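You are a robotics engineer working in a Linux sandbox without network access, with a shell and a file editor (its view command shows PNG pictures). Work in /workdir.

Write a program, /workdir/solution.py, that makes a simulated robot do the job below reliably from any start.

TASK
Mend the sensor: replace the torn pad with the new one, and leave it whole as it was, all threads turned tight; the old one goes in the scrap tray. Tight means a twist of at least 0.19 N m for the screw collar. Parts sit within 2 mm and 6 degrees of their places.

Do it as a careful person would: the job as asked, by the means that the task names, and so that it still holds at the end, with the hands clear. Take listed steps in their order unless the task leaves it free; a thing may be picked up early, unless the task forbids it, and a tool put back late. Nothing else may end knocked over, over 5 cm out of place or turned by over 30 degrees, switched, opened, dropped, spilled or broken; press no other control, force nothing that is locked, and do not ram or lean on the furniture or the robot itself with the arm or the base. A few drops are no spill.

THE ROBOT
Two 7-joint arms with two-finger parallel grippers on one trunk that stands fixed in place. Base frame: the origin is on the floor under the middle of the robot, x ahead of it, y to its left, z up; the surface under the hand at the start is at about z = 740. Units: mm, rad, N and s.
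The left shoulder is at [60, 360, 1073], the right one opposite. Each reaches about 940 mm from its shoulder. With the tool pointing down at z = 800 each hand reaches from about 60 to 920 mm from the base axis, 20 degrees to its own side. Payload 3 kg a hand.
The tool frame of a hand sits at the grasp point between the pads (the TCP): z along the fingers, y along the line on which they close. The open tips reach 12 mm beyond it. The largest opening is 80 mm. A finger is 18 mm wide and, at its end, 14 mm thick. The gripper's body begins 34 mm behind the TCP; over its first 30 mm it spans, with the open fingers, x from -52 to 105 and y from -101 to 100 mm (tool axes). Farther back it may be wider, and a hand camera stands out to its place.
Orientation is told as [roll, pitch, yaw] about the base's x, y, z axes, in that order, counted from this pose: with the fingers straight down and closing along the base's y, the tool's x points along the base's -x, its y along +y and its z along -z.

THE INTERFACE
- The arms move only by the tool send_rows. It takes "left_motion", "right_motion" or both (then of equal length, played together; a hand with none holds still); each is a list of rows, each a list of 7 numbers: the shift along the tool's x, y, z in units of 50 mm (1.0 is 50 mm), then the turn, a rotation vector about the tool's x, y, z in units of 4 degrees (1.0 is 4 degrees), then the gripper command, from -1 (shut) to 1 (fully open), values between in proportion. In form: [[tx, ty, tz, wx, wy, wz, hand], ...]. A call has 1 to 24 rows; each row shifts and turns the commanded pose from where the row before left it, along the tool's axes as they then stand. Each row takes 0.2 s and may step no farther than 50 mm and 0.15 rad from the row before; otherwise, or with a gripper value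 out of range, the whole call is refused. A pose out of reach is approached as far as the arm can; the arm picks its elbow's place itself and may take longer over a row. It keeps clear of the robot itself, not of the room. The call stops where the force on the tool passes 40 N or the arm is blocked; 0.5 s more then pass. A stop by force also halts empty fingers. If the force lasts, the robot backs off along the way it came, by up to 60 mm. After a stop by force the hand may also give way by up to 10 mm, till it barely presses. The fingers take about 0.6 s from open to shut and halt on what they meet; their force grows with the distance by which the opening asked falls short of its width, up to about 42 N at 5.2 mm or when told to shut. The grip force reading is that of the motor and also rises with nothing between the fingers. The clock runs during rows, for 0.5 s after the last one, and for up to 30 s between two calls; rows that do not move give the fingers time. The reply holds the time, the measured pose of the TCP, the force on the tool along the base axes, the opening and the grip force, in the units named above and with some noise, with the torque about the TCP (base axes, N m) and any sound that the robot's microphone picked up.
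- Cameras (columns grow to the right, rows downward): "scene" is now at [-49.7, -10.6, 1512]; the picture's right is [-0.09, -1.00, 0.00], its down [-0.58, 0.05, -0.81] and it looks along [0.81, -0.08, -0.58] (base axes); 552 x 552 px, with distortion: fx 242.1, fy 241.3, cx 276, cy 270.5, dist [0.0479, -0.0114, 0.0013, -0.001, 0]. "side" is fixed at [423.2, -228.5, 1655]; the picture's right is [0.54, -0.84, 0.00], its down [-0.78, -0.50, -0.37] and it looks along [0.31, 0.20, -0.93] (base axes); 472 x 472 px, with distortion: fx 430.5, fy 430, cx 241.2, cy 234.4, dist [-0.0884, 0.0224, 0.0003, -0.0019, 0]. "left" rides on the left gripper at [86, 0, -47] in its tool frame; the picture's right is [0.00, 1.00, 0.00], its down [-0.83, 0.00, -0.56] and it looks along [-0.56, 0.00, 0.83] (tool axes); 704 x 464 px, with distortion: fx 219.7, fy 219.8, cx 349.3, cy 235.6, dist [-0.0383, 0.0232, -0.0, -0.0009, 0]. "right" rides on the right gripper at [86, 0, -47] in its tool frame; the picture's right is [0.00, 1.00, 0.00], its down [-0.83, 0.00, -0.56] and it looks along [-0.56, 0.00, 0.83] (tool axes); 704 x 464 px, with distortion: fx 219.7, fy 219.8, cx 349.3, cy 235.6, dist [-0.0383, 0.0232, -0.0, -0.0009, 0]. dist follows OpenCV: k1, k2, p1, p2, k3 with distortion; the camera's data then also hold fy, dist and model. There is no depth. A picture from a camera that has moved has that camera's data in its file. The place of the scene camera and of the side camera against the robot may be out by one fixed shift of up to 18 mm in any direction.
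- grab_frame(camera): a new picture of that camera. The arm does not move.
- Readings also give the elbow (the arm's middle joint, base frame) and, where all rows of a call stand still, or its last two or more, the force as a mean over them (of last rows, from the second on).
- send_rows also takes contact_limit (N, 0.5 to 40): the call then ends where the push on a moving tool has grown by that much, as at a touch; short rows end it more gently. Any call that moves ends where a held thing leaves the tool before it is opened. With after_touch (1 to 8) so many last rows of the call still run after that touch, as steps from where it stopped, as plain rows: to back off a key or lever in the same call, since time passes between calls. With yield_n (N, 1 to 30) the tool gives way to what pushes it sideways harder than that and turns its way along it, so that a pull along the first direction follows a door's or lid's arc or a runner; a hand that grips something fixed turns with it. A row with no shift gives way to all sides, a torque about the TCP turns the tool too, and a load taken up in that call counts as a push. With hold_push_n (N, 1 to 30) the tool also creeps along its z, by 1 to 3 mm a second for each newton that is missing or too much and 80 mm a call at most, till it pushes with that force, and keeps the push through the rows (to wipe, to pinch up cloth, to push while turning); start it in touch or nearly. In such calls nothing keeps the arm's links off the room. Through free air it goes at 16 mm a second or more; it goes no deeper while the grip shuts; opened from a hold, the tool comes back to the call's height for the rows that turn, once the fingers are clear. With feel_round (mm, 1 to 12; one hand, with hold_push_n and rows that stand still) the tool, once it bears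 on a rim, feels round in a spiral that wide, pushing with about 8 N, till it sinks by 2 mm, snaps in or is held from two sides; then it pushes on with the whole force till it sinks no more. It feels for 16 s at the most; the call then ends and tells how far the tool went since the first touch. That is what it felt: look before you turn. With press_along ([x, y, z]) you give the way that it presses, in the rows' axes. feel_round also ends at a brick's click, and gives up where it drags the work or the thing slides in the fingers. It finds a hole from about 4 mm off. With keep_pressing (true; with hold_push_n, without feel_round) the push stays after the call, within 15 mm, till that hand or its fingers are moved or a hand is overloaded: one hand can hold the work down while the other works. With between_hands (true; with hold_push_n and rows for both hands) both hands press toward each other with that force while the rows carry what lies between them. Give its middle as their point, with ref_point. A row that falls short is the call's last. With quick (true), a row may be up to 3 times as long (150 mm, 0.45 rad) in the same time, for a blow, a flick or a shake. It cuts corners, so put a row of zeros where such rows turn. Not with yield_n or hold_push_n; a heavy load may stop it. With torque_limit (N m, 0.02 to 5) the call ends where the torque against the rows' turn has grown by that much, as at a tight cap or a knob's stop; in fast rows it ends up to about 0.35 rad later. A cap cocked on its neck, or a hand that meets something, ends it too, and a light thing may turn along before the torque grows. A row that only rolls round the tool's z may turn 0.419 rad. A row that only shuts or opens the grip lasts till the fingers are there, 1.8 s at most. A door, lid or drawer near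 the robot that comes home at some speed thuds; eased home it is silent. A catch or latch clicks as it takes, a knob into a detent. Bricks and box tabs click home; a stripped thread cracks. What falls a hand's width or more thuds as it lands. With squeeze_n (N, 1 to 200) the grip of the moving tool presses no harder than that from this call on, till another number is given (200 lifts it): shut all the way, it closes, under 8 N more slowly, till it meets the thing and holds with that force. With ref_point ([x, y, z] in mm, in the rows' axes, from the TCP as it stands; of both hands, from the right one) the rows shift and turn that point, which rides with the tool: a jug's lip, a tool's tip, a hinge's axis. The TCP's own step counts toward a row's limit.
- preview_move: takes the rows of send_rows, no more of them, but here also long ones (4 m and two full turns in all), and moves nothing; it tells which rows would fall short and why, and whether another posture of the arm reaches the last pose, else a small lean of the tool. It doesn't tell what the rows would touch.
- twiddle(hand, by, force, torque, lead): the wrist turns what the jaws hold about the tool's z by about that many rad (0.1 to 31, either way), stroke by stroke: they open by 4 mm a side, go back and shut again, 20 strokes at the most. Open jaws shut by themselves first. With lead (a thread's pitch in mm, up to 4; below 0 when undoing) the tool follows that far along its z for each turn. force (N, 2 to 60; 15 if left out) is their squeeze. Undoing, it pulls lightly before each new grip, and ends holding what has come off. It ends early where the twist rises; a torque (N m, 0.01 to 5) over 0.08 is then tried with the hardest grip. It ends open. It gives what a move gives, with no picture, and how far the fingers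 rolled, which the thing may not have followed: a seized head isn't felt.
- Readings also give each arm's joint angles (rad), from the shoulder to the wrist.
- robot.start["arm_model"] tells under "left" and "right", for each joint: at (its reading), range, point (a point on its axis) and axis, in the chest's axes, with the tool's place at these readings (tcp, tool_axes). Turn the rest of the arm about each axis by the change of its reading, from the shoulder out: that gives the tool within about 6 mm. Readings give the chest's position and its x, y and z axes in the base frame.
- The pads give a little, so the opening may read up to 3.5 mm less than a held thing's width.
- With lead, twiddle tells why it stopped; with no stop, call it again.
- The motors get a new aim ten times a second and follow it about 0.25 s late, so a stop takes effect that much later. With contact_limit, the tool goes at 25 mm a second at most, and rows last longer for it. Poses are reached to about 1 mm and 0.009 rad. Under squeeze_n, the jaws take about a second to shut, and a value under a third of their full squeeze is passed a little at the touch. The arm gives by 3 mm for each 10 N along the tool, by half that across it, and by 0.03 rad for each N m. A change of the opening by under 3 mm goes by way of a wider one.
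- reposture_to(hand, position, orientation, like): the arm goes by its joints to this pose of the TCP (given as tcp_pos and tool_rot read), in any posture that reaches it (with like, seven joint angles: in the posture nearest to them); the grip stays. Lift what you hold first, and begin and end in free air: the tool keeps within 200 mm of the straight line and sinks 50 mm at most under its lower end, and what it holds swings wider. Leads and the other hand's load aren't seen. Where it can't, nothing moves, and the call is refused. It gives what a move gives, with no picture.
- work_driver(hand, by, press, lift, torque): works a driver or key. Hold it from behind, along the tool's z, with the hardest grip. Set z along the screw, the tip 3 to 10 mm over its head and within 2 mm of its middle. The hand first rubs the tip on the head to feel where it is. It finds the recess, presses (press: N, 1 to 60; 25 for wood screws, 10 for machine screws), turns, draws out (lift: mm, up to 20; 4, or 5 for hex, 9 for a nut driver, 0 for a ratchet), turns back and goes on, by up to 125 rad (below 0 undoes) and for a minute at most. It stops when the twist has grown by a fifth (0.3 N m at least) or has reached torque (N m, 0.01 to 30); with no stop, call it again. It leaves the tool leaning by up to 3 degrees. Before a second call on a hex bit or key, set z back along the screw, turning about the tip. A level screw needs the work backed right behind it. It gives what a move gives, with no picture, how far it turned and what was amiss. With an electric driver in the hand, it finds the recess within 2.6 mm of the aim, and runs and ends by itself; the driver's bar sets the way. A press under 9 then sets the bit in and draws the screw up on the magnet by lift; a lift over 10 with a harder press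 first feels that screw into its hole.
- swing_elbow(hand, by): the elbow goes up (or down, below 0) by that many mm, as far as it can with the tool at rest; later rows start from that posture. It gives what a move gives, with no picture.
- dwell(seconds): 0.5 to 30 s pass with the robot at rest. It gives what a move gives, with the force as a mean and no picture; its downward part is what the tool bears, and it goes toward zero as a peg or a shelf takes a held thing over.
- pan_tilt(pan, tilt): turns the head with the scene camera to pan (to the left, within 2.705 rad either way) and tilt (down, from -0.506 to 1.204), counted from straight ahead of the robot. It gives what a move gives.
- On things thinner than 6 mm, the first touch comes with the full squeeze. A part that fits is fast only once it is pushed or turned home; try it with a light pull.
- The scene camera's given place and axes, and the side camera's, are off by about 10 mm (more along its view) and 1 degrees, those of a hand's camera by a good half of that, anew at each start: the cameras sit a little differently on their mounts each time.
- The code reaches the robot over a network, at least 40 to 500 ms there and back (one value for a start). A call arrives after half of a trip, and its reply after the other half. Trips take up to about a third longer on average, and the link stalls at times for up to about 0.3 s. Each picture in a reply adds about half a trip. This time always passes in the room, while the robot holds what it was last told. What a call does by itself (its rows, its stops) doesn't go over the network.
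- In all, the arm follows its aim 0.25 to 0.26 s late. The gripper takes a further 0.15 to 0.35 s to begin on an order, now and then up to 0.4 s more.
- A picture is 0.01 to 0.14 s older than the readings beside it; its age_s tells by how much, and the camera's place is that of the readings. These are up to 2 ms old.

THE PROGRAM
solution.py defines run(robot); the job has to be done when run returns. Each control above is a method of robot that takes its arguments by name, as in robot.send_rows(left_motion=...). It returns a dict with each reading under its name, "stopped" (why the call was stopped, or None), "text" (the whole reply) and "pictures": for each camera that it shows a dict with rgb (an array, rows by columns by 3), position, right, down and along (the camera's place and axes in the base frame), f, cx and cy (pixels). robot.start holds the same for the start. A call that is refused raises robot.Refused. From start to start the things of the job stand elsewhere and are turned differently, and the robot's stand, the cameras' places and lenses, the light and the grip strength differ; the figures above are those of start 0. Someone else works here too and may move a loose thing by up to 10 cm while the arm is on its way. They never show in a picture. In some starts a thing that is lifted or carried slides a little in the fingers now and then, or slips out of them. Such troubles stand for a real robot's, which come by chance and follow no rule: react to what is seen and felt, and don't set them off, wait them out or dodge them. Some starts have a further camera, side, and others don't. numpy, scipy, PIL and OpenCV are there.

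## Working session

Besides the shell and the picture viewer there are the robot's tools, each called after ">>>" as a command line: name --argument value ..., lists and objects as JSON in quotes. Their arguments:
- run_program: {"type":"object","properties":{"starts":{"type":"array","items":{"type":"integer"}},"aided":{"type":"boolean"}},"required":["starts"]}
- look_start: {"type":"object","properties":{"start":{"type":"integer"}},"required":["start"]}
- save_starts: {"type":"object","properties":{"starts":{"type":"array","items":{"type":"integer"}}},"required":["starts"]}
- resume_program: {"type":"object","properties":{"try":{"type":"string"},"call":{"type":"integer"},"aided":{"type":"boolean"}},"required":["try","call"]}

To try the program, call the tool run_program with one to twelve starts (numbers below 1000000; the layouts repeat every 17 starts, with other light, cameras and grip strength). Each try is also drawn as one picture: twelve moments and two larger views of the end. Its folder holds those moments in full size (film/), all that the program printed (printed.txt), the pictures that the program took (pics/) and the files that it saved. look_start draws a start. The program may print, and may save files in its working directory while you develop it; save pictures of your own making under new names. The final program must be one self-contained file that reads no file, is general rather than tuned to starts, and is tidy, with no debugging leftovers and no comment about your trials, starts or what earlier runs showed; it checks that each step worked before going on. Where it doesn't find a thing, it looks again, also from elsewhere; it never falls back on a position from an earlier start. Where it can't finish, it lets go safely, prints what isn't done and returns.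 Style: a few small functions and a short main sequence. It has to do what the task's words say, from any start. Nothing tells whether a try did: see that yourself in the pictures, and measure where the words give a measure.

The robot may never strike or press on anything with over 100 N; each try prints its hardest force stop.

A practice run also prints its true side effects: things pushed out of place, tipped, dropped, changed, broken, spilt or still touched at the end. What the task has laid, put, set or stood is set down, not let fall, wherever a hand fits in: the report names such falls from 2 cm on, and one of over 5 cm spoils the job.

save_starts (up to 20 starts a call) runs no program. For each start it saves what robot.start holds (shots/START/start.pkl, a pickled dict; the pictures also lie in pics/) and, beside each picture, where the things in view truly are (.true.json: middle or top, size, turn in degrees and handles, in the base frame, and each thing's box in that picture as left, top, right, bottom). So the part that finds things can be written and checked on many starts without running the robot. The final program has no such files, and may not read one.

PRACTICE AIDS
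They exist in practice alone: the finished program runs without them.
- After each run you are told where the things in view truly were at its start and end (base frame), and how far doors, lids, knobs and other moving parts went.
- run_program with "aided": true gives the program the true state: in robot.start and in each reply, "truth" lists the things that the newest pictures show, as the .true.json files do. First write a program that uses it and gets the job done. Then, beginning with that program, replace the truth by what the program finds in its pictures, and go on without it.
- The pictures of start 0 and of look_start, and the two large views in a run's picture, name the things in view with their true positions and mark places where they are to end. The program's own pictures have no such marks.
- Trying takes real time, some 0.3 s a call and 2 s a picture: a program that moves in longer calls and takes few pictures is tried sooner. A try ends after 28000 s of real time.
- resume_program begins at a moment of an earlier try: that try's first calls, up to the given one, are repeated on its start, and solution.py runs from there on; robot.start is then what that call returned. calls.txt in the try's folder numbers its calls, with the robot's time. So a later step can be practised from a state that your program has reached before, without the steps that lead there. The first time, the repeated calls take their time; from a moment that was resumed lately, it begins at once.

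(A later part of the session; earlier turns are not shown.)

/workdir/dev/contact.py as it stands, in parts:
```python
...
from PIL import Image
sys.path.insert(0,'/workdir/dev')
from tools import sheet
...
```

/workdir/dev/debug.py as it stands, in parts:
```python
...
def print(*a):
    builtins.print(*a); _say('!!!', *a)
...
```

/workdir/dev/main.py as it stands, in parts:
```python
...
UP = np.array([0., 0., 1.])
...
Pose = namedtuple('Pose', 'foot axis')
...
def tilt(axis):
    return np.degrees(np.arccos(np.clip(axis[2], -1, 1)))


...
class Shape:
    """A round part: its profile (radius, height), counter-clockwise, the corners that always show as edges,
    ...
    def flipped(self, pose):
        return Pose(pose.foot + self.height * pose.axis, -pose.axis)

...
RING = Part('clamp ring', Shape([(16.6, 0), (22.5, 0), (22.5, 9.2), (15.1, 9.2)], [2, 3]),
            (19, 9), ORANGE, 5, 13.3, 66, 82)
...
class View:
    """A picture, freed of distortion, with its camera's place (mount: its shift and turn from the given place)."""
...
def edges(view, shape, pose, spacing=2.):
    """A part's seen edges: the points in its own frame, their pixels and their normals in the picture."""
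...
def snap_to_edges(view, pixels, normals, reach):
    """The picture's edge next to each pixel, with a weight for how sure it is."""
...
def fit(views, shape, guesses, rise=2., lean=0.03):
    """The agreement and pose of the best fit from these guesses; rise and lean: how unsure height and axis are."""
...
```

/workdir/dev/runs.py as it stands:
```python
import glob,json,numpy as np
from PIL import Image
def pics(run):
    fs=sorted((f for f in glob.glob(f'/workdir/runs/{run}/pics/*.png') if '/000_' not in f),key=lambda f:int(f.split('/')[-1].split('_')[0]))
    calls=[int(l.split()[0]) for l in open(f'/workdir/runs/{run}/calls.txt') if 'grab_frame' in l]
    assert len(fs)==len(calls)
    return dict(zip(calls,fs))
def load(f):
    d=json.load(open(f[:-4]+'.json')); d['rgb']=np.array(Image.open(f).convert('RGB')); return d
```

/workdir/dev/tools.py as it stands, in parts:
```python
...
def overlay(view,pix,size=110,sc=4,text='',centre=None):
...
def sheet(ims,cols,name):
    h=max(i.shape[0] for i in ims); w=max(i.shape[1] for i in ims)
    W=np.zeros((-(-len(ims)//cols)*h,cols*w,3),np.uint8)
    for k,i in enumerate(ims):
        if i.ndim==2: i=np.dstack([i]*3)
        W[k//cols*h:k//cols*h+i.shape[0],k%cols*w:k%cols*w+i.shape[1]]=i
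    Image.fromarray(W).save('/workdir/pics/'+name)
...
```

>>> run_program --starts '[46,47,48,49,50,51,52,53,54,55,56,57]' --aided true

```text
start 46: the program ran to its end; ended at 337 s after 198 calls; force stops 0; side effects: none; picture: runs/038_start46/film.png
truly, at the start (base frame, mm): new pad middle [745.0, -63.0, 755.0], turned 63.0 degrees; clamp ring middle [720.0, 50.0, 810.0], turned -90.0 degrees; screw collar middle [720.0, 50.0, 802.0], turned -90.0 degrees; torn pad middle [720.0, 50.0, 807.0], turned -90.0 degrees; scrap top [692.0, 321.0, 744.0], turned -91.0 degrees; spares dish middle [624.0, -90.0, 747.0], turned -53.0 degrees; scrap tray middle [692.0, 321.0, 754.0], turned -91.0 degrees; cradle bracket middle [480.0, -10.0, 760.0], turned 91.0 degrees
truly, at the end (base frame, mm): new pad middle [745.0, -63.0, 755.0], turned 63.0 degrees; clamp ring middle [429.0, -172.0, 744.0], turned -5.0 degrees; screw collar middle [589.0, 50.0, 756.0], turned -139.0 degrees; torn pad middle [720.0, 50.0, 807.0], turned -90.0 degrees; scrap top [692.0, 321.0, 744.0], turned -91.0 degrees; cradle bracket middle [480.0, -10.0, 760.0], turned 91.0 degrees; spares dish middle [624.0, -90.0, 747.0], turned -53.0 degrees
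LOOK up 109 [525.71, 191.72, 739.82] [-0.008, -0.002, 1.0] right [3.20901, -3.73804, -0.81097, 0.00386, 0.00735, 0.00722]
LOOK up 115 [525.71, 191.72, 739.82] [-0.008, -0.002, 1.0] right [3.20901, -3.73804, -0.81097, 0.00386, 0.00735, 0.00722]
LOOK up 121 [525.71, 191.72, 739.82] [-0.008, -0.002, 1.0] right [3.20901, -3.73804, -0.81097, 0.00386, 0.00735, 0.00722]
LOOK up 127 [525.71, 191.72, 739.82] [-0.008, -0.002, 1.0] right [3.20901, -3.73804, -0.81097, 0.00386, 0.00735, 0.00722]
LOOK down 178 [489.02, -158.0, 739.31] [-0.012, -0.003, 1.0] right [3.20901, -3.73804, -0.81097, 0.00386, 0.00735, 0.00722]
LOOK down 184 [489.02, -158.0, 739.31] [-0.012, -0.003, 1.0] right [3.20901, -3.73804, -0.81097, 0.00386, 0.00735, 0.00722]
LOOK down 190 [489.02, -158.0, 739.31] [-0.012, -0.003, 1.0] right [3.20901, -3.73804, -0.81097, 0.00386, 0.00735, 0.00722]
LOOK down 196 [489.02, -158.0, 739.31] [-0.012, -0.003, 1.0] right [3.20901, -3.73804, -0.81097, 0.00386, 0.00735, 0.00722]

start 47: the program ran to its end; ended at 345 s after 198 calls; force stops 0; side effects: none; picture: runs/038_start47/film.png
truly, at the start (base frame, mm): new pad middle [770.0, -166.0, 755.0], turned -106.0 degrees; clamp ring middle [670.0, 0.0, 810.0], turned -90.0 degrees; screw collar middle [670.0, 0.0, 802.0], turned -90.0 degrees; torn pad middle [670.0, 0.0, 807.0], turned -90.0 degrees; scrap top [805.0, 246.0, 744.0], turned -117.0 degrees; spares dish middle [553.0, -106.0, 747.0], turned -110.0 degrees; cradle bracket middle [430.0, -60.0, 760.0], turned 91.0 degrees; scrap tray middle [805.0, 246.0, 754.0], turned -117.0 degrees
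truly, at the end (base frame, mm): new pad middle [770.0, -166.0, 755.0], turned -106.0 degrees; clamp ring middle [595.0, 164.0, 744.0], turned 0.0 degrees; screw collar middle [541.0, 40.0, 756.0], turned -139.0 degrees; torn pad middle [670.0, 0.0, 807.0], turned -90.0 degrees; scrap top [805.0, 246.0, 744.0], turned -117.0 degrees; scrap tray middle [805.0, 246.0, 754.0], turned -117.0 degrees; cradle bracket middle [430.0, -60.0, 760.0], turned 91.0 degrees; spares dish middle [553.0, -106.0, 747.0], turned -110.0 degrees; touch sensor leaflet middle [938.0, -81.0, 873.0], turned -92.0 degrees
LOOK up 109 [481.09, 184.24, 738.78] [-0.004, -0.001, 1.0] right [-4.70558, -1.84495, 5.30567, -0.00956, 0.00357, 0.00903]
LOOK up 115 [481.09, 184.24, 738.78] [-0.004, -0.001, 1.0] right [-4.70558, -1.84495, 5.30567, -0.00956, 0.00357, 0.00903]
LOOK up 121 [481.09, 184.24, 738.78] [-0.004, -0.001, 1.0] right [-4.70558, -1.84495, 5.30567, -0.00956, 0.00357, 0.00903]
LOOK up 127 [481.09, 184.24, 738.78] [-0.004, -0.001, 1.0] right [-4.70558, -1.84495, 5.30567, -0.00956, 0.00357, 0.00903]
LOOK down 178 [594.4, 163.88, 739.19] [-0.003, -0.001, 1.0] right [-4.70558, -1.84495, 5.30567, -0.00956, 0.00357, 0.00903]
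LOOK down 184 [594.4, 163.88, 739.19] [-0.003, -0.001, 1.0] right [-4.70558, -1.84495, 5.30567, -0.00956, 0.00357, 0.00903]
LOOK down 190 [594.4, 163.88, 739.19] [-0.003, -0.001, 1.0] right [-4.70558, -1.84495, 5.30567, -0.00956, 0.00357, 0.00903]
LOOK down 196 [594.4, 163.88, 739.19] [-0.003, -0.001, 1.0] right [-4.70558, -1.84495, 5.30567, -0.00956, 0.00357, 0.00903]

start 48: the program crashed; ended at 301 s after 131 calls; force stops 0; side effects: none; picture: runs/038_start48/film.png
truly, at the start (base frame, mm): new pad middle [673.0, -198.0, 755.0], turned -14.0 degrees; clamp ring middle [670.0, 50.0, 810.0], turned -90.0 degrees; screw collar middle [670.0, 50.0, 802.0], turned -90.0 degrees; torn pad middle [670.0, 50.0, 807.0], turned -90.0 degrees; scrap top [613.0, 233.0, 744.0], turned -116.0 degrees; scrap tray middle [613.0, 233.0, 754.0], turned -116.0 degrees; spares dish middle [552.0, -77.0, 747.0], turned -73.0 degrees; cradle bracket middle [430.0, -10.0, 760.0], turned 91.0 degrees
truly, at the end (base frame, mm): new pad middle [673.0, -198.0, 755.0], turned -14.0 degrees; clamp ring middle [671.0, 51.0, 810.0], turned -90.0 degrees; screw collar middle [470.0, 157.0, 756.0], turned -105.0 degrees; torn pad middle [671.0, 50.0, 807.0], turned -90.0 degrees; scrap top [614.0, 237.0, 744.0], turned -117.0 degrees; spares dish middle [550.0, -81.0, 747.0], turned -73.0 degrees; scrap tray middle [614.0, 237.0, 754.0], turned -117.0 degrees; touch sensor leaflet middle [912.0, 69.0, 873.0], turned -87.0 degrees; cradle bracket middle [430.0, -10.0, 760.0], turned 91.0 degrees
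Trouble: stopped in row 13 (right hand): the held thing left the tool; the commanded pose is now the measured one.
Trouble: stopped in row 7 (right hand): the held thing left the tool; the commanded pose is now the measured one.
Traceback (most recent call last):
  File "solution.py", line 989, in run
    try: _run(_Spy(robot))
         ~~~~^^^^^^^^^^^^^
  File "solution.py", line 1005, in _run
    b.pick(RING, b.hands[0]); b.set_down(b.find_free_place(b.hands, 120))
    ~~~~~~^^^^^^^^^^^^^^^^^^
  File "solution.py", line 845, in pick
    self.take(part, hand)
    ~~~~~~~~~^^^^^^^^^^^^
  File "solution.py", line 840, in take
    self.lift()
    ~~~~~~~~~^^
  File "solution.py", line 712, in lift
    hand.go(self.over(hand.at, TRAVEL), step=20)
    ~~~~~~~^^^^^^^^^^^^^^^^^^^^^^^^^^^^^^^^^^^^^
  File "solution.py", line 409, in go
    raise Mishap(self.stopped)
<run_path>.Mishap: stopped in row 4 (right hand): the held thing left the tool; the commanded pose is now the measured one

start 49: the program ran to its end; ended at 365 s after 200 calls; force stops 0; side effects: none; picture: runs/038_start49/film.png
truly, at the start (base frame, mm): new pad middle [576.0, 19.0, 755.0], turned 106.0 degrees; clamp ring middle [670.0, 0.0, 810.0], turned -90.0 degrees; screw collar middle [670.0, 0.0, 802.0], turned -90.0 degrees; torn pad middle [670.0, 0.0, 807.0], turned -90.0 degrees; scrap top [686.0, 156.0, 744.0], turned -93.0 degrees; scrap tray middle [686.0, 156.0, 754.0], turned -93.0 degrees; spares dish middle [734.0, -176.0, 747.0], turned -67.0 degrees; cradle bracket middle [430.0, -60.0, 760.0], turned 91.0 degrees
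truly, at the end (base frame, mm): 
LOOK up 110 [506.06, 141.95, 739.44] [-0.006, 0.005, 1.0] right [2.76642, -6.03533, 8.33072, -0.00052, 0.00109, -0.00099]
LOOK up 116 [506.06, 141.95, 739.44] [-0.006, 0.005, 1.0] right [2.76642, -6.03533, 8.33072, -0.00052, 0.00109, -0.00099]
LOOK up 122 [506.06, 141.95, 739.44] [-0.006, 0.005, 1.0] right [2.76642, -6.03533, 8.33072, -0.00052, 0.00109, -0.00099]
LOOK up 128 [506.06, 141.95, 739.44] [-0.006, 0.005, 1.0] right [2.76642, -6.03533, 8.33072, -0.00052, 0.00109, -0.00099]
LOOK down 180 [485.35, -199.94, 739.62] [-0.003, -0.006, 1.0] right [2.76642, -6.03533, 8.33072, -0.00052, 0.00109, -0.00099]
LOOK down 186 [485.35, -199.94, 739.62] [-0.003, -0.006, 1.0] right [2.76642, -6.03533, 8.33072, -0.00052, 0.00109, -0.00099]
LOOK down 192 [485.35, -199.94, 739.62] [-0.003, -0.006, 1.0] right [2.76642, -6.03533, 8.33072, -0.00052, 0.00109, -0.00099]
LOOK down 198 [485.35, -199.94, 739.62] [-0.003, -0.006, 1.0] right [2.76642, -6.03533, 8.33072, -0.00052, 0.00109, -0.00099]

start 50: the program ran to its end; ended at 412 s after 210 calls; force stops 0; side effects: none; picture: runs/038_start50/film.png
truly, at the start (base frame, mm): new pad middle [777.0, -176.0, 755.0], turned -37.0 degrees; clamp ring middle [670.0, -50.0, 810.0], turned -90.0 degrees; screw collar middle [670.0, -50.0, 802.0], turned -90.0 degrees; torn pad middle [670.0, -50.0, 807.0], turned -90.0 degrees; scrap top [721.0, 221.0, 744.0], turned -65.0 degrees; spares dish middle [561.0, -169.0, 747.0], turned -79.0 degrees; scrap tray middle [721.0, 221.0, 754.0], turned -65.0 degrees; cradle bracket middle [430.0, -110.0, 760.0], turned 91.0 degrees
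truly, at the end (base frame, mm): new pad middle [777.0, -176.0, 755.0], turned -37.0 degrees; clamp ring middle [369.0, 85.0, 744.0], turned -5.0 degrees; screw collar middle [542.0, -37.0, 756.0], turned 19.0 degrees; torn pad middle [670.0, -50.0, 807.0], turned -90.0 degrees; scrap top [721.0, 221.0, 744.0], turned -65.0 degrees; cradle bracket middle [430.0, -110.0, 760.0], turned 91.0 degrees; spares dish middle [561.0, -169.0, 747.0], turned -79.0 degrees; scrap tray middle [721.0, 221.0, 754.0], turned -65.0 degrees
LOOK up 118 [555.65, 122.57, 739.69] [0.001, -0.0, 1.0] right [-2.08545, 3.63505, 0.42616, -0.00289, 0.00723, 0.00163]
LOOK up 124 [555.65, 122.57, 739.69] [0.001, -0.0, 1.0] right [-2.08545, 3.63505, 0.42616, -0.00289, 0.00723, 0.00163]
LOOK up 130 [555.65, 122.57, 739.69] [0.001, -0.0, 1.0] right [-2.08545, 3.63505, 0.42616, -0.00289, 0.00723, 0.00163]
LOOK up 136 [555.65, 122.57, 739.69] [0.001, -0.0, 1.0] right [-2.08545, 3.63505, 0.42616, -0.00289, 0.00723, 0.00163]
LOOK down 190 [451.98, 51.42, 739.89] [-0.006, -0.002, 1.0] right [-2.08545, 3.63505, 0.42616, -0.00289, 0.00723, 0.00163]
LOOK down 196 [451.98, 51.42, 739.89] [-0.006, -0.002, 1.0] right [-2.08545, 3.63505, 0.42616, -0.00289, 0.00723, 0.00163]
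LOOK down 202 [451.98, 51.42, 739.89] [-0.006, -0.002, 1.0] right [-2.08545, 3.63505, 0.42616, -0.00289, 0.00723, 0.00163]
LOOK down 208 [451.98, 51.42, 739.89] [-0.006, -0.002, 1.0] right [-2.08545, 3.63505, 0.42616, -0.00289, 0.00723, 0.00163]

start 51: the program ran to its end; ended at 330 s after 197 calls; force stops 0; side effects: none; picture: runs/038_start51/film.png
truly, at the start (base frame, mm): new pad middle [783.0, -282.0, 755.0], turned 145.0 degrees; clamp ring middle [720.0, -150.0, 810.0], turned -90.0 degrees; screw collar middle [720.0, -150.0, 802.0], turned -90.0 degrees; torn pad middle [720.0, -150.0, 807.0], turned -90.0 degrees; scrap top [698.0, 128.0, 744.0], turned -62.0 degrees; cradle bracket middle [480.0, -210.0, 760.0], turned 91.0 degrees; spares dish middle [592.0, -343.0, 747.0], turned -81.0 degrees; scrap tray middle [698.0, 128.0, 754.0], turned -62.0 degrees
truly, at the end (base frame, mm): new pad middle [783.0, -282.0, 755.0], turned 145.0 degrees; clamp ring middle [483.0, -91.0, 744.0], turned 1.0 degrees; screw collar middle [592.0, -150.0, 756.0], turned -138.0 degrees; torn pad middle [720.0, -151.0, 807.0], turned -90.0 degrees; scrap top [698.0, 128.0, 744.0], turned -62.0 degrees; cradle bracket middle [480.0, -210.0, 760.0], turned 91.0 degrees; spares dish middle [592.0, -343.0, 747.0], turned -81.0 degrees; scrap tray middle [698.0, 128.0, 754.0], turned -62.0 degrees
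LOOK up 107 [545.85, 2.79, 739.26] [0.003, -0.001, 1.0] right [-1.51297, -2.98036, -3.54946, -0.00493, -0.00534, -0.00378]
LOOK up 113 [545.85, 2.79, 739.26] [0.003, -0.001, 1.0] right [-1.51297, -2.98036, -3.54946, -0.00493, -0.00534, -0.00378]
LOOK up 119 [545.85, 2.79, 739.26] [0.003, -0.001, 1.0] right [-1.51297, -2.98036, -3.54946, -0.00493, -0.00534, -0.00378]
LOOK up 125 [545.85, 2.79, 739.26] [0.003, -0.001, 1.0] right [-1.51297, -2.98036, -3.54946, -0.00493, -0.00534, -0.00378]
LOOK down 177 [482.66, -91.2, 739.76] [0.0, -0.001, 1.0] right [-1.51297, -2.98036, -3.54946, -0.00493, -0.00534, -0.00378]
LOOK down 183 [482.66, -91.2, 739.76] [0.0, -0.001, 1.0] right [-1.51297, -2.98036, -3.54946, -0.00493, -0.00534, -0.00378]
LOOK down 189 [482.66, -91.2, 739.76] [0.0, -0.001, 1.0] right [-1.51297, -2.98036, -3.54946, -0.00493, -0.00534, -0.00378]
LOOK down 195 [482.66, -91.2, 739.76] [0.0, -0.001, 1.0] right [-1.51297, -2.98036, -3.54946, -0.00493, -0.00534, -0.00378]

start 52: the program ran to its end; ended at 322 s after 200 calls; force stops 0; side effects: none; picture: runs/038_start52/film.png
truly, at the start (base frame, mm): new pad middle [534.0, 44.0, 755.0], turned 128.0 degrees; clamp ring middle [670.0, 50.0, 810.0], turned -90.0 degrees; screw collar middle [670.0, 50.0, 802.0], turned -90.0 degrees; torn pad middle [670.0, 50.0, 807.0], turned -90.0 degrees; scrap top [586.0, 260.0, 744.0], turned -94.0 degrees; scrap tray middle [586.0, 260.0, 754.0], turned -94.0 degrees; spares dish middle [656.0, -140.0, 747.0], turned -90.0 degrees; cradle bracket middle [430.0, -10.0, 760.0], turned 91.0 degrees
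truly, at the end (base frame, mm): new pad middle [534.0, 44.0, 755.0], turned 128.0 degrees; clamp ring middle [453.0, -157.0, 744.0], turned 5.0 degrees; screw collar middle [537.0, -59.0, 756.0], turned -139.0 degrees; torn pad middle [670.0, 50.0, 807.0], turned -90.0 degrees; scrap top [586.0, 260.0, 744.0], turned -94.0 degrees; cradle bracket middle [430.0, -10.0, 760.0], turned 91.0 degrees; spares dish middle [656.0, -140.0, 747.0], turned -90.0 degrees
LOOK up 110 [454.77, 133.91, 739.57] [0.008, 0.0, 1.0] right [-0.12567, 0.56809, 8.07522, -0.01195, 0.00968, 0.01066]
LOOK up 116 [454.77, 133.91, 739.57] [0.008, 0.0, 1.0] right [-0.12567, 0.56809, 8.07522, -0.01195, 0.00968, 0.01066]
LOOK up 122 [454.77, 133.91, 739.57] [0.008, 0.0, 1.0] right [-0.12567, 0.56809, 8.07522, -0.01195, 0.00968, 0.01066]
LOOK up 128 [454.77, 133.91, 739.57] [0.008, 0.0, 1.0] right [-0.12567, 0.56809, 8.07522, -0.01195, 0.00968, 0.01066]
LOOK down 180 [452.77, -156.66, 739.52] [-0.007, -0.007, 1.0] right [-0.12567, 0.56809, 8.07522, -0.01195, 0.00968, 0.01066]
LOOK down 186 [452.77, -156.66, 739.52] [-0.007, -0.007, 1.0] right [-0.12567, 0.56809, 8.07522, -0.01195, 0.00968, 0.01066]
LOOK down 192 [452.77, -156.66, 739.52] [-0.007, -0.007, 1.0] right [-0.12567, 0.56809, 8.07522, -0.01195, 0.00968, 0.01066]
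LOOK down 198 [452.77, -156.66, 739.52] [-0.007, -0.007, 1.0] right [-0.12567, 0.56809, 8.07522, -0.01195, 0.00968, 0.01066]

start 53: the program crashed; ended at 157 s after 92 calls; force stops 0; side effects: none; picture: runs/038_start53/film.png
truly, at the start (base frame, mm): new pad middle [832.0, -226.0, 755.0], turned 126.0 degrees; clamp ring middle [770.0, -50.0, 810.0], turned -90.0 degrees; screw collar middle [770.0, -50.0, 802.0], turned -90.0 degrees; torn pad middle [770.0, -50.0, 807.0], turned -90.0 degrees; scrap top [762.0, 180.0, 744.0], turned -65.0 degrees; cradle bracket middle [530.0, -110.0, 760.0], turned 91.0 degrees; spares dish middle [668.0, -251.0, 747.0], turned -75.0 degrees; scrap tray middle [762.0, 180.0, 754.0], turned -65.0 degrees
truly, at the end (base frame, mm): new pad middle [832.0, -226.0, 755.0], turned 126.0 degrees; clamp ring middle [602.0, 262.0, 763.0], turned -67.0 degrees; screw collar middle [643.0, -50.0, 756.0], turned -141.0 degrees; torn pad middle [770.0, -50.0, 807.0], turned -90.0 degrees; scrap top [762.0, 180.0, 744.0], turned -65.0 degrees; cradle bracket middle [530.0, -110.0, 760.0], turned 91.0 degrees; spares dish middle [668.0, -251.0, 747.0], turned -75.0 degrees; scrap tray middle [762.0, 180.0, 754.0], turned -65.0 degrees
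Traceback (most recent call last):
  File "solution.py", line 989, in run
    try: _run(_Spy(robot))
         ~~~~^^^^^^^^^^^^^
  File "solution.py", line 1005, in _run
    b.pick(RING, b.hands[0]); b.set_down(b.find_free_place(b.hands, 120))
                                         ~~~~~~~~~~~~~~~~~^^^^^^^^^^^^^^
  File "solution.py", line 971, in _g
    r = f(*a, **k); _say('     =', name, show(r, *a)); return r
  File "solution.py", line 588, in find_free_place
    for view in self.views_around(self.sensor - [110, 0, 0]):
                ~~~~~~~~~~~~~~~~~^^^^^^^^^^^^^^^^^^^^^^^^^^^
  File "solution.py", line 484, in views_around
    yield self.look_over(point[:2] + shift, height)
          ~~~~~~~~~~~~~~^^^^^^^^^^^^^^^^^^^^^^^^^^^
  File "solution.py", line 478, in look_over
    self.travel(aim)
    ~~~~~~~~~~~^^^^^
  File "solution.py", line 463, in travel
    self.hand.travel(point, axes, self.table + TRAVEL)
    ~~~~~~~~~~~~~~~~^^^^^^^^^^^^^^^^^^^^^^^^^^^^^^^^^^
  File "solution.py", line 440, in travel
    self.go(point, axes)
    ~~~~~~~^^^^^^^^^^^^^
  File "solution.py", line 409, in go
    raise Mishap(self.stopped)
<run_path>.Mishap: stopped in row 8 (right hand): the held thing left the tool; the commanded pose is now the measured one

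start 54: the program crashed; ended at 149 s after 90 calls; force stops 0; side effects: none; picture: runs/038_start54/film.png
truly, at the start (base frame, mm): new pad middle [521.0, -44.0, 755.0], turned -67.0 degrees; clamp ring middle [670.0, -50.0, 810.0], turned -90.0 degrees; screw collar middle [670.0, -50.0, 802.0], turned -90.0 degrees; torn pad middle [670.0, -50.0, 807.0], turned -90.0 degrees; scrap top [671.0, 227.0, 744.0], turned -107.0 degrees; scrap tray middle [671.0, 227.0, 754.0], turned -107.0 degrees; cradle bracket middle [430.0, -110.0, 760.0], turned 91.0 degrees; spares dish middle [688.0, -260.0, 747.0], turned -92.0 degrees
truly, at the end (base frame, mm): new pad middle [521.0, -44.0, 755.0], turned -67.0 degrees; clamp ring middle [670.0, -49.0, 810.0], turned -88.0 degrees; screw collar middle [556.0, -143.0, 756.0], turned -139.0 degrees; torn pad middle [670.0, -50.0, 807.0], turned -89.0 degrees; scrap top [671.0, 227.0, 744.0], turned -107.0 degrees; touch sensor leaflet middle [899.0, 2.0, 873.0], turned -87.0 degrees; spares dish middle [688.0, -260.0, 747.0], turned -92.0 degrees; cradle bracket middle [430.0, -110.0, 760.0], turned 91.0 degrees; scrap tray middle [671.0, 227.0, 754.0], turned -107.0 degrees
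Traceback (most recent call last):
  File "solution.py", line 989, in run
    try: _run(_Spy(robot))
         ~~~~^^^^^^^^^^^^^
  File "solution.py", line 1005, in _run
    b.pick(RING, b.hands[0]); b.set_down(b.find_free_place(b.hands, 120))
    ~~~~~~^^^^^^^^^^^^^^^^^^
  File "solution.py", line 845, in pick
    self.take(part, hand)
    ~~~~~~~~~^^^^^^^^^^^^
  File "solution.py", line 840, in take
    self.lift()
    ~~~~~~~~~^^
  File "solution.py", line 711, in lift
    self.check_grip()
    ~~~~~~~~~~~~~~~^^
  File "solution.py", line 678, in check_grip
    raise Mishap(f'the {self.held.name} is not rightly between the fingers')
<run_path>.Mishap: the clamp ring is not rightly between the fingers

start 55: the program ran to its end; ended at 350 s after 200 calls; force stops 0; side effects: none; picture: runs/038_start55/film.png
truly, at the start (base frame, mm): new pad middle [558.0, 93.0, 755.0], turned -40.0 degrees; clamp ring middle [670.0, 50.0, 810.0], turned -90.0 degrees; screw collar middle [670.0, 50.0, 802.0], turned -90.0 degrees; torn pad middle [670.0, 50.0, 807.0], turned -90.0 degrees; scrap top [575.0, 292.0, 744.0], turned -124.0 degrees; spares dish middle [704.0, -109.0, 747.0], turned -89.0 degrees; scrap tray middle [575.0, 292.0, 754.0], turned -124.0 degrees; cradle bracket middle [430.0, -10.0, 760.0], turned 92.0 degrees; touch sensor leaflet middle [860.0, 173.0, 873.0], turned -92.0 degrees
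truly, at the end (base frame, mm): new pad middle [558.0, 93.0, 755.0], turned -40.0 degrees; clamp ring middle [456.0, 156.0, 744.0], turned 1.0 degrees; screw collar middle [544.0, -5.0, 756.0], turned -139.0 degrees; torn pad middle [670.0, 50.0, 807.0], turned -90.0 degrees; scrap top [575.0, 292.0, 744.0], turned -124.0 degrees; cradle bracket middle [430.0, -10.0, 760.0], turned 92.0 degrees; scrap tray middle [575.0, 292.0, 754.0], turned -124.0 degrees; spares dish middle [704.0, -109.0, 747.0], turned -89.0 degrees; touch sensor leaflet middle [860.0, 173.0, 873.0], turned -92.0 degrees
LOOK up 110 [505.88, -145.34, 739.51] [-0.007, -0.001, 1.0] right [3.26999, 2.54004, 6.73144, -0.00171, 0.00468, -0.00578]
LOOK up 116 [505.88, -145.34, 739.51] [-0.007, -0.001, 1.0] right [3.26999, 2.54004, 6.73144, -0.00171, 0.00468, -0.00578]
LOOK up 122 [505.88, -145.34, 739.51] [-0.007, -0.001, 1.0] right [3.26999, 2.54004, 6.73144, -0.00171, 0.00468, -0.00578]
LOOK up 128 [505.88, -145.34, 739.51] [-0.007, -0.001, 1.0] right [3.26999, 2.54004, 6.73144, -0.00171, 0.00468, -0.00578]
LOOK down 180 [456.63, 154.93, 739.79] [-0.011, -0.002, 1.0] right [3.26999, 2.54004, 6.73144, -0.00171, 0.00468, -0.00578]
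LOOK down 186 [456.63, 154.93, 739.79] [-0.011, -0.002, 1.0] right [3.26999, 2.54004, 6.73144, -0.00171, 0.00468, -0.00578]
LOOK down 192 [456.63, 154.93, 739.79] [-0.011, -0.002, 1.0] right [3.26999, 2.54004, 6.73144, -0.00171, 0.00468, -0.00578]
LOOK down 198 [456.63, 154.93, 739.79] [-0.011, -0.002, 1.0] right [3.26999, 2.54004, 6.73144, -0.00171, 0.00468, -0.00578]

start 56: the program ran to its end; ended at 325 s after 199 calls; force stops 0; side effects: none; picture: runs/038_start56/film.png
truly, at the start (base frame, mm): new pad middle [571.0, -419.0, 755.0], turned -170.0 degrees; clamp ring middle [720.0, -150.0, 810.0], turned -90.0 degrees; screw collar middle [720.0, -150.0, 802.0], turned -90.0 degrees; torn pad middle [720.0, -150.0, 807.0], turned -90.0 degrees; scrap top [622.0, -36.0, 744.0], turned -117.0 degrees; scrap tray middle [622.0, -36.0, 754.0], turned -117.0 degrees; cradle bracket middle [480.0, -210.0, 760.0], turned 92.0 degrees; spares dish middle [670.0, -284.0, 747.0], turned -99.0 degrees; touch sensor leaflet middle [955.0, -171.0, 873.0], turned -105.0 degrees
truly, at the end (base frame, mm): new pad middle [571.0, -419.0, 755.0], turned -170.0 degrees; clamp ring middle [481.0, -105.0, 744.0], turned 0.0 degrees; screw collar middle [580.0, -175.0, 756.0], turned -137.0 degrees; torn pad middle [720.0, -150.0, 807.0], turned -90.0 degrees; scrap top [622.0, -36.0, 744.0], turned -117.0 degrees; cradle bracket middle [480.0, -210.0, 760.0], turned 92.0 degrees; scrap tray middle [622.0, -36.0, 754.0], turned -117.0 degrees; spares dish middle [670.0, -284.0, 747.0], turned -99.0 degrees
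LOOK up 109 [497.27, 57.41, 739.26] [-0.002, -0.002, 1.0] right [-0.6941, -6.00302, 9.75064, -0.01052, -0.00196, 0.00511]
LOOK up 115 [497.27, 57.41, 739.26] [-0.002, -0.002, 1.0] right [-0.6941, -6.00302, 9.75064, -0.01052, -0.00196, 0.00511]
LOOK up 121 [497.27, 57.41, 739.26] [-0.002, -0.002, 1.0] right [-0.6941, -6.00302, 9.75064, -0.01052, -0.00196, 0.00511]
LOOK up 127 [497.27, 57.41, 739.26] [-0.002, -0.002, 1.0] right [-0.6941, -6.00302, 9.75064, -0.01052, -0.00196, 0.00511]
LOOK down 179 [480.57, -104.63, 739.19] [-0.006, -0.002, 1.0] right [-0.6941, -6.00302, 9.75064, -0.01052, -0.00196, 0.00511]
LOOK down 185 [480.57, -104.63, 739.19] [-0.006, -0.002, 1.0] right [-0.6941, -6.00302, 9.75064, -0.01052, -0.00196, 0.00511]
LOOK down 191 [480.57, -104.63, 739.19] [-0.006, -0.002, 1.0] right [-0.6941, -6.00302, 9.75064, -0.01052, -0.00196, 0.00511]
LOOK down 197 [480.57, -104.63, 739.19] [-0.006, -0.002, 1.0] right [-0.6941, -6.00302, 9.75064, -0.01052, -0.00196, 0.00511]

start 57: the program ran to its end; ended at 335 s after 200 calls; force stops 0; side effects: none; picture: runs/038_start57/film.png
truly, at the start (base frame, mm): new pad middle [791.0, -60.0, 755.0], turned -16.0 degrees; clamp ring middle [720.0, 0.0, 810.0], turned -90.0 degrees; screw collar middle [720.0, 0.0, 802.0], turned -90.0 degrees; torn pad middle [720.0, 0.0, 807.0], turned -90.0 degrees; scrap top [655.0, 165.0, 744.0], turned -104.0 degrees; spares dish middle [615.0, -193.0, 747.0], turned -70.0 degrees; cradle bracket middle [480.0, -60.0, 760.0], turned 91.0 degrees; scrap tray middle [655.0, 165.0, 754.0], turned -104.0 degrees
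truly, at the end (base frame, mm): new pad middle [791.0, -60.0, 755.0], turned -16.0 degrees; clamp ring middle [508.0, 206.0, 744.0], turned 0.0 degrees; screw collar middle [595.0, 0.0, 756.0], turned -140.0 degrees; torn pad middle [720.0, 0.0, 807.0], turned -90.0 degrees; scrap top [655.0, 165.0, 744.0], turned -104.0 degrees; scrap tray middle [655.0, 165.0, 754.0], turned -104.0 degrees; cradle bracket middle [480.0, -60.0, 760.0], turned 91.0 degrees; spares dish middle [615.0, -193.0, 747.0], turned -70.0 degrees
LOOK up 110 [502.33, 81.49, 739.45] [-0.005, -0.007, 1.0] right [6.9583, -4.1041, 8.78805, -0.01977, -0.00503, -0.00349]
LOOK up 116 [502.33, 81.49, 739.45] [-0.005, -0.007, 1.0] right [6.9583, -4.1041, 8.78805, -0.01977, -0.00503, -0.00349]
LOOK up 122 [502.33, 81.49, 739.45] [-0.005, -0.007, 1.0] right [6.9583, -4.1041, 8.78805, -0.01977, -0.00503, -0.00349]
LOOK up 128 [502.33, 81.49, 739.45] [-0.005, -0.007, 1.0] right [6.9583, -4.1041, 8.78805, -0.01977, -0.00503, -0.00349]
LOOK down 180 [508.12, 206.12, 739.73] [-0.008, -0.005, 1.0] right [6.9583, -4.1041, 8.78805, -0.01977, -0.00503, -0.00349]
LOOK down 186 [508.12, 206.12, 739.73] [-0.008, -0.005, 1.0] right [6.9583, -4.1041, 8.78805, -0.01977, -0.00503, -0.00349]
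LOOK down 192 [508.12, 206.12, 739.73] [-0.008, -0.005, 1.0] right [6.9583, -4.1041, 8.78805, -0.01977, -0.00503, -0.00349]
LOOK down 198 [508.12, 206.12, 739.73] [-0.008, -0.005, 1.0] right [6.9583, -4.1041, 8.78805, -0.01977, -0.00503, -0.00349]
```

```bash
cd /workdir && cp dev/main.py solution.py && cat > dev/flipdata.py <<'E'
import sys,re,glob; sys.path.insert(0,'/workdir/dev')
from main import *
from runs import *
def cases():
    for d in sorted(glob.glob('/workdir/runs/038_start*')):
        run=d.split('/')[-1]; P=pics(run); ks=sorted(P)
        for l in open(d+'/printed.txt'):
            m=re.match(r'LOOK (\w+) (\d+) (\[.*?\]) (\[.*?\]) \w+ (\[.*?\])',l)
            if not m or run.endswith('46') and m[1]=='down': continue
            n=int(m[2]); i=ks.index(n); mount=np.array(eval(m[5]))
            yield run,m[1],n,[View(load(P[k]),mount) for k in ks[i-1:i+1]],Pose(np.array(eval(m[3])),UP)
E
cat > /tmp/ev.py <<'E'
import sys; sys.path.insert(0,'/workdir/dev')
from flipdata import *
shapes={'cone':RING.shape,
 'chamfer':Shape([(16.6,0),(22.5,0),(22.5,9.2),(15.1,9.2),(15.1,1.5)],[2,3]),
 'plain':Shape([(16.6,0),(22.5,0),(22.5,9.2),(15.1,9.2),(15.1,1.5)],[])}
def misfit(view,shape,pose):
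    _,pix,n=edges(view,shape,pose,1.)
    found,sure=snap_to_edges(view,pix,n,2.5)
    d=np.linalg.norm(found-pix,axis=1)
    return float((sure*np.minimum(d,2)**2).sum()/sure.sum())
res={}
for run,tag,n,views,g in cases():
    for name,sh in shapes.items():
        r=[fit(views,sh,[p],rise=1.5) for p in (g,sh.flipped(g))]
        res.setdefault((name,'agree',tag),[]).append(r[0][0]-r[1][0])
        m=[misfit(views[1],sh,p) for s,p in r]
        res.setdefault((name,'misfit',tag),[]).append(np.log(m[1]/m[0]))
        m=[sum(misfit(v,sh,p) for v in views) for s,p in r]
        res.setdefault((name,'misfit2',tag),[]).append(np.log(m[1]/m[0]))
for k in sorted(res):
    v=np.array(res[k]); print(k,len(v),np.round([v.min(),np.median(v),v.max()],3))
E
time python3 /tmp/ev.py
```

```text
('chamfer', 'agree', 'down') 32 [-0.052  0.005  0.102]
('chamfer', 'agree', 'up') 36 [0.016 0.04  0.192]
('chamfer', 'misfit', 'down') 32 [-1.734 -0.652  1.064]
('chamfer', 'misfit', 'up') 36 [1.206 1.922 3.257]
('chamfer', 'misfit2', 'down') 32 [-1.496 -0.696  1.157]
('chamfer', 'misfit2', 'up') 36 [1.205 1.811 3.117]
('cone', 'agree', 'down') 32 [-0.038  0.008  0.107]
('cone', 'agree', 'up') 36 [0.032 0.072 0.301]
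('cone', 'misfit', 'down') 32 [-1.754 -0.473  1.088]
('cone', 'misfit', 'up') 36 [1.438 1.957 3.038]
('cone', 'misfit2', 'down') 32 [-1.387 -0.468  1.14 ]
('cone', 'misfit2', 'up') 36 [1.489 1.84  2.872]
('plain', 'agree', 'down') 32 [-0.04   0.001  0.112]
('plain', 'agree', 'up') 36 [0.004 0.036 0.267]
('plain', 'misfit', 'down') 32 [-1.878 -0.6    1.023]
('plain', 'misfit', 'up') 36 [1.659 2.202 3.187]
('plain', 'misfit2', 'down') 32 [-1.892 -0.819  1.118]
('plain', 'misfit2', 'up') 36 [1.322 1.874 2.961]
real	0m30.096s
user	0m25.247s
sys	0m0.684s
```

```bash
cd /workdir && cat > /tmp/ev2.py <<'E'
import sys; sys.path.insert(0,'/workdir/dev')
from flipdata import *
from tools import overlay,sheet
sh=Shape([(16.6,0),(22.5,0),(22.5,9.2),(15.1,9.2),(15.1,1.5)],[2,3])
def misfit(view,shape,pose):
    _,pix,n=edges(view,shape,pose,1.)
    found,sure=snap_to_edges(view,pix,n,2.5)
    d=np.linalg.norm(found-pix,axis=1)
    return float((sure*np.minimum(d,2)**2).sum()/sure.sum())
ims=[]
for run,tag,n,views,g in cases():
    if tag=='up' and n>112: continue
    r=[fit(views,sh,[p],rise=1.5) for p in (g,sh.flipped(g))]
    m=[misfit(views[1],sh,p) for s,p in r]
    print(run,tag,n,np.round(m,2),np.round([s for s,p in r],2))
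    if tag=='down' and m[1]>0.8*m[0]:
        for s,p in r: ims.append(overlay(views[1],edges(views[1],sh,p)[1],size=115,sc=3,text=f'{run[-2:]} {n} {tilt(p.axis):.0f}'))
sheet(ims[:12],4,'ring.png')
E
python3 /tmp/ev2.py
```

```text
038_start46 up 109 [0.19 1.34] [0.96 0.89]
038_start47 up 109 [0.11 2.53] [0.98 0.79]
038_start47 down 178 [0.8  0.48] [0.97 0.95]
038_start47 down 184 [1.23 0.23] [0.97 0.96]
038_start47 down 190 [0.89 2.25] [0.96 0.94]
038_start47 down 196 [0.84 2.45] [0.96 0.86]
038_start49 up 110 [0.18 0.94] [0.94 0.91]
038_start49 down 180 [0.98 0.19] [0.95 0.94]
038_start49 down 186 [0.93 2.23] [0.93 0.92]
038_start49 down 192 [0.92 0.19] [0.96 0.96]
038_start49 down 198 [1.18 0.57] [0.93 0.94]
038_start50 down 190 [1.21 1.65] [-0.03 -0.03]
038_start50 down 196 [1.18 1.14] [-0.01 -0.01]
038_start50 down 202 [1.32 1.23] [-0.03 -0.02]
038_start50 down 208 [1.33 1.16] [0.01 0.  ]
038_start51 up 107 [0.19 0.93] [0.96 0.92]
038_start51 down 177 [0.96 0.28] [0.96 0.95]
038_start51 down 183 [0.89 0.17] [0.96 0.97]
038_start51 down 189 [0.79 0.38] [0.97 0.95]
038_start51 down 195 [0.76 0.48] [0.95 0.95]
038_start52 up 110 [0.14 0.98] [0.97 0.93]
038_start52 down 180 [1.   0.18] [0.94 0.97]
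038_start52 down 186 [0.97 0.18] [0.96 0.96]
038_start52 down 192 [1.1  0.62] [0.9  0.95]
038_start52 down 198 [0.92 0.22] [0.94 0.95]
038_start55 up 110 [0.19 1.07] [0.97 0.95]
038_start55 down 180 [0.98 0.23] [0.95 0.97]
038_start55 down 186 [0.97 0.8 ] [0.95 0.95]
038_start55 down 192 [0.98 1.73] [0.96 0.94]
038_start55 down 198 [0.95 0.31] [0.96 0.95]
038_start56 up 109 [0.13 0.91] [0.94 0.91]
038_start56 down 179 [1.03 0.33] [0.95 0.95]
038_start56 down 185 [0.97 1.56] [0.94 0.92]
038_start56 down 191 [0.99 0.2 ] [0.93 0.96]
038_start56 down 197 [0.93 2.6 ] [0.92 0.9 ]
038_start57 up 110 [0.19 1.13] [0.95 0.9 ]
038_start57 down 180 [1.03 0.24] [0.93 0.95]
038_start57 down 186 [0.96 1.18] [0.94 0.93]
038_start57 down 192 [1.02 0.31] [0.95 0.94]
038_start57 down 198 [0.89 1.33] [0.96 0.93]
```

View /workdir/pics/ring.png

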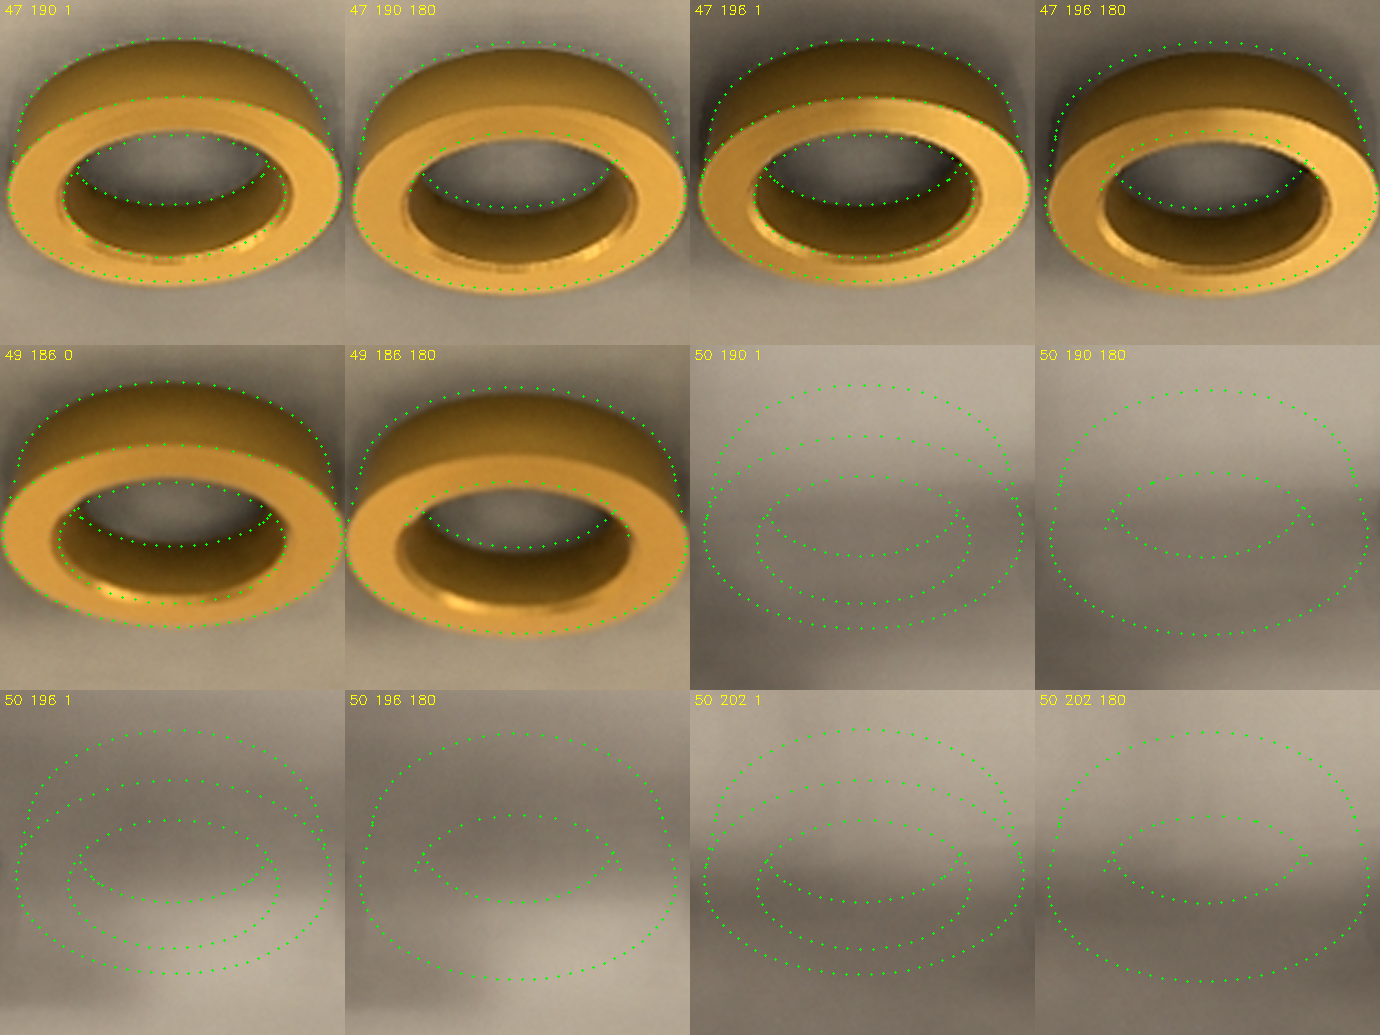

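```bash
cd /workdir && sed -i "s/if not m or run.endswith('46') and m\[1\]=='down': continue/if not m or run[-2:] in ('46','50') and m[1]=='down': continue/" dev/flipdata.py && cat > /tmp/ev.py <<'E'
import sys; sys.path.insert(0,'/workdir/dev')
from flipdata import *
prof=[(16.6,0),(22.5,0),(22.5,9.2),(15.1,9.2),(15.1,1.5)]
shapes={'cone':RING.shape,'cone123':Shape(prof[:4],[1,2,3]),'ch23':Shape(prof,[2,3]),'ch123':Shape(prof,[1,2,3]),'ch0123':Shape(prof,[0,1,2,3])}
def misfit(view,shape,pose):
    _,pix,n=edges(view,shape,pose)
    found,sure=snap_to_edges(view,pix,n,2.5)
    return float(np.average(((found-pix)**2).sum(1),weights=sure+1e-6))
res={}
for run,tag,n,views,g in cases():
    for name,sh in shapes.items():
      for i in (0,1):
        r=[fit(views[i:i+1],sh,[p],rise=3) for p in (g,sh.flipped(g))]
        m=[misfit(views[i],sh,p) for s,p in r]
        res.setdefault((name,i,tag),[]).append(np.log(m[1]/m[0]))
        if tag=='up': res.setdefault((name,i,'upscore'),[]).append(r[0][0])
for k in sorted(res):
    v=np.array(res[k]); print(k,len(v),np.round([v.min(),np.median(v),v.max()],3))
E
time python3 /tmp/ev.py
```

```text
('ch0123', 0, 'down') 28 [-0.665  0.266  1.392]
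('ch0123', 0, 'up') 36 [1.909 2.245 2.978]
('ch0123', 0, 'upscore') 36 [0.962 0.972 0.98 ]
('ch0123', 1, 'down') 28 [-1.059 -0.045  1.157]
('ch0123', 1, 'up') 36 [1.884 2.629 3.887]
('ch0123', 1, 'upscore') 36 [0.922 0.963 0.98 ]
('ch123', 0, 'down') 28 [-1.193 -0.269  1.244]
('ch123', 0, 'up') 36 [1.053 2.012 2.981]
('ch123', 0, 'upscore') 36 [0.962 0.972 0.979]
('ch123', 1, 'down') 28 [-1.363 -0.079  1.159]
('ch123', 1, 'up') 36 [1.752 2.46  4.035]
('ch123', 1, 'upscore') 36 [0.942 0.964 0.98 ]
('ch23', 0, 'down') 28 [-1.305 -0.153  1.365]
('ch23', 0, 'up') 36 [1.191 2.291 3.164]
('ch23', 0, 'upscore') 36 [0.966 0.975 0.982]
('ch23', 1, 'down') 28 [-2.105 -1.016  1.068]
('ch23', 1, 'up') 36 [1.625 2.658 4.093]
('ch23', 1, 'upscore') 36 [0.942 0.965 0.981]
('cone', 0, 'down') 28 [-1.154 -0.303  1.381]
('cone', 0, 'up') 36 [1.66 2.23 3.22]
('cone', 0, 'upscore') 36 [0.969 0.972 0.979]
('cone', 1, 'down') 28 [-1.56  -0.067  1.236]
('cone', 1, 'up') 36 [1.587 2.5   3.922]
('cone', 1, 'upscore') 36 [0.936 0.961 0.981]
('cone123', 0, 'down') 28 [-0.872 -0.274  0.869]
('cone123', 0, 'up') 36 [1.302 1.922 2.947]
('cone123', 0, 'upscore') 36 [0.964 0.969 0.976]
('cone123', 1, 'down') 28 [-1.377 -0.062  1.159]
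('cone123', 1, 'up') 36 [1.609 2.414 3.96 ]
('cone123', 1, 'upscore') 36 [0.936 0.961 0.98 ]
real	0m43.106s
user	0m40.246s
sys	0m0.568s
```

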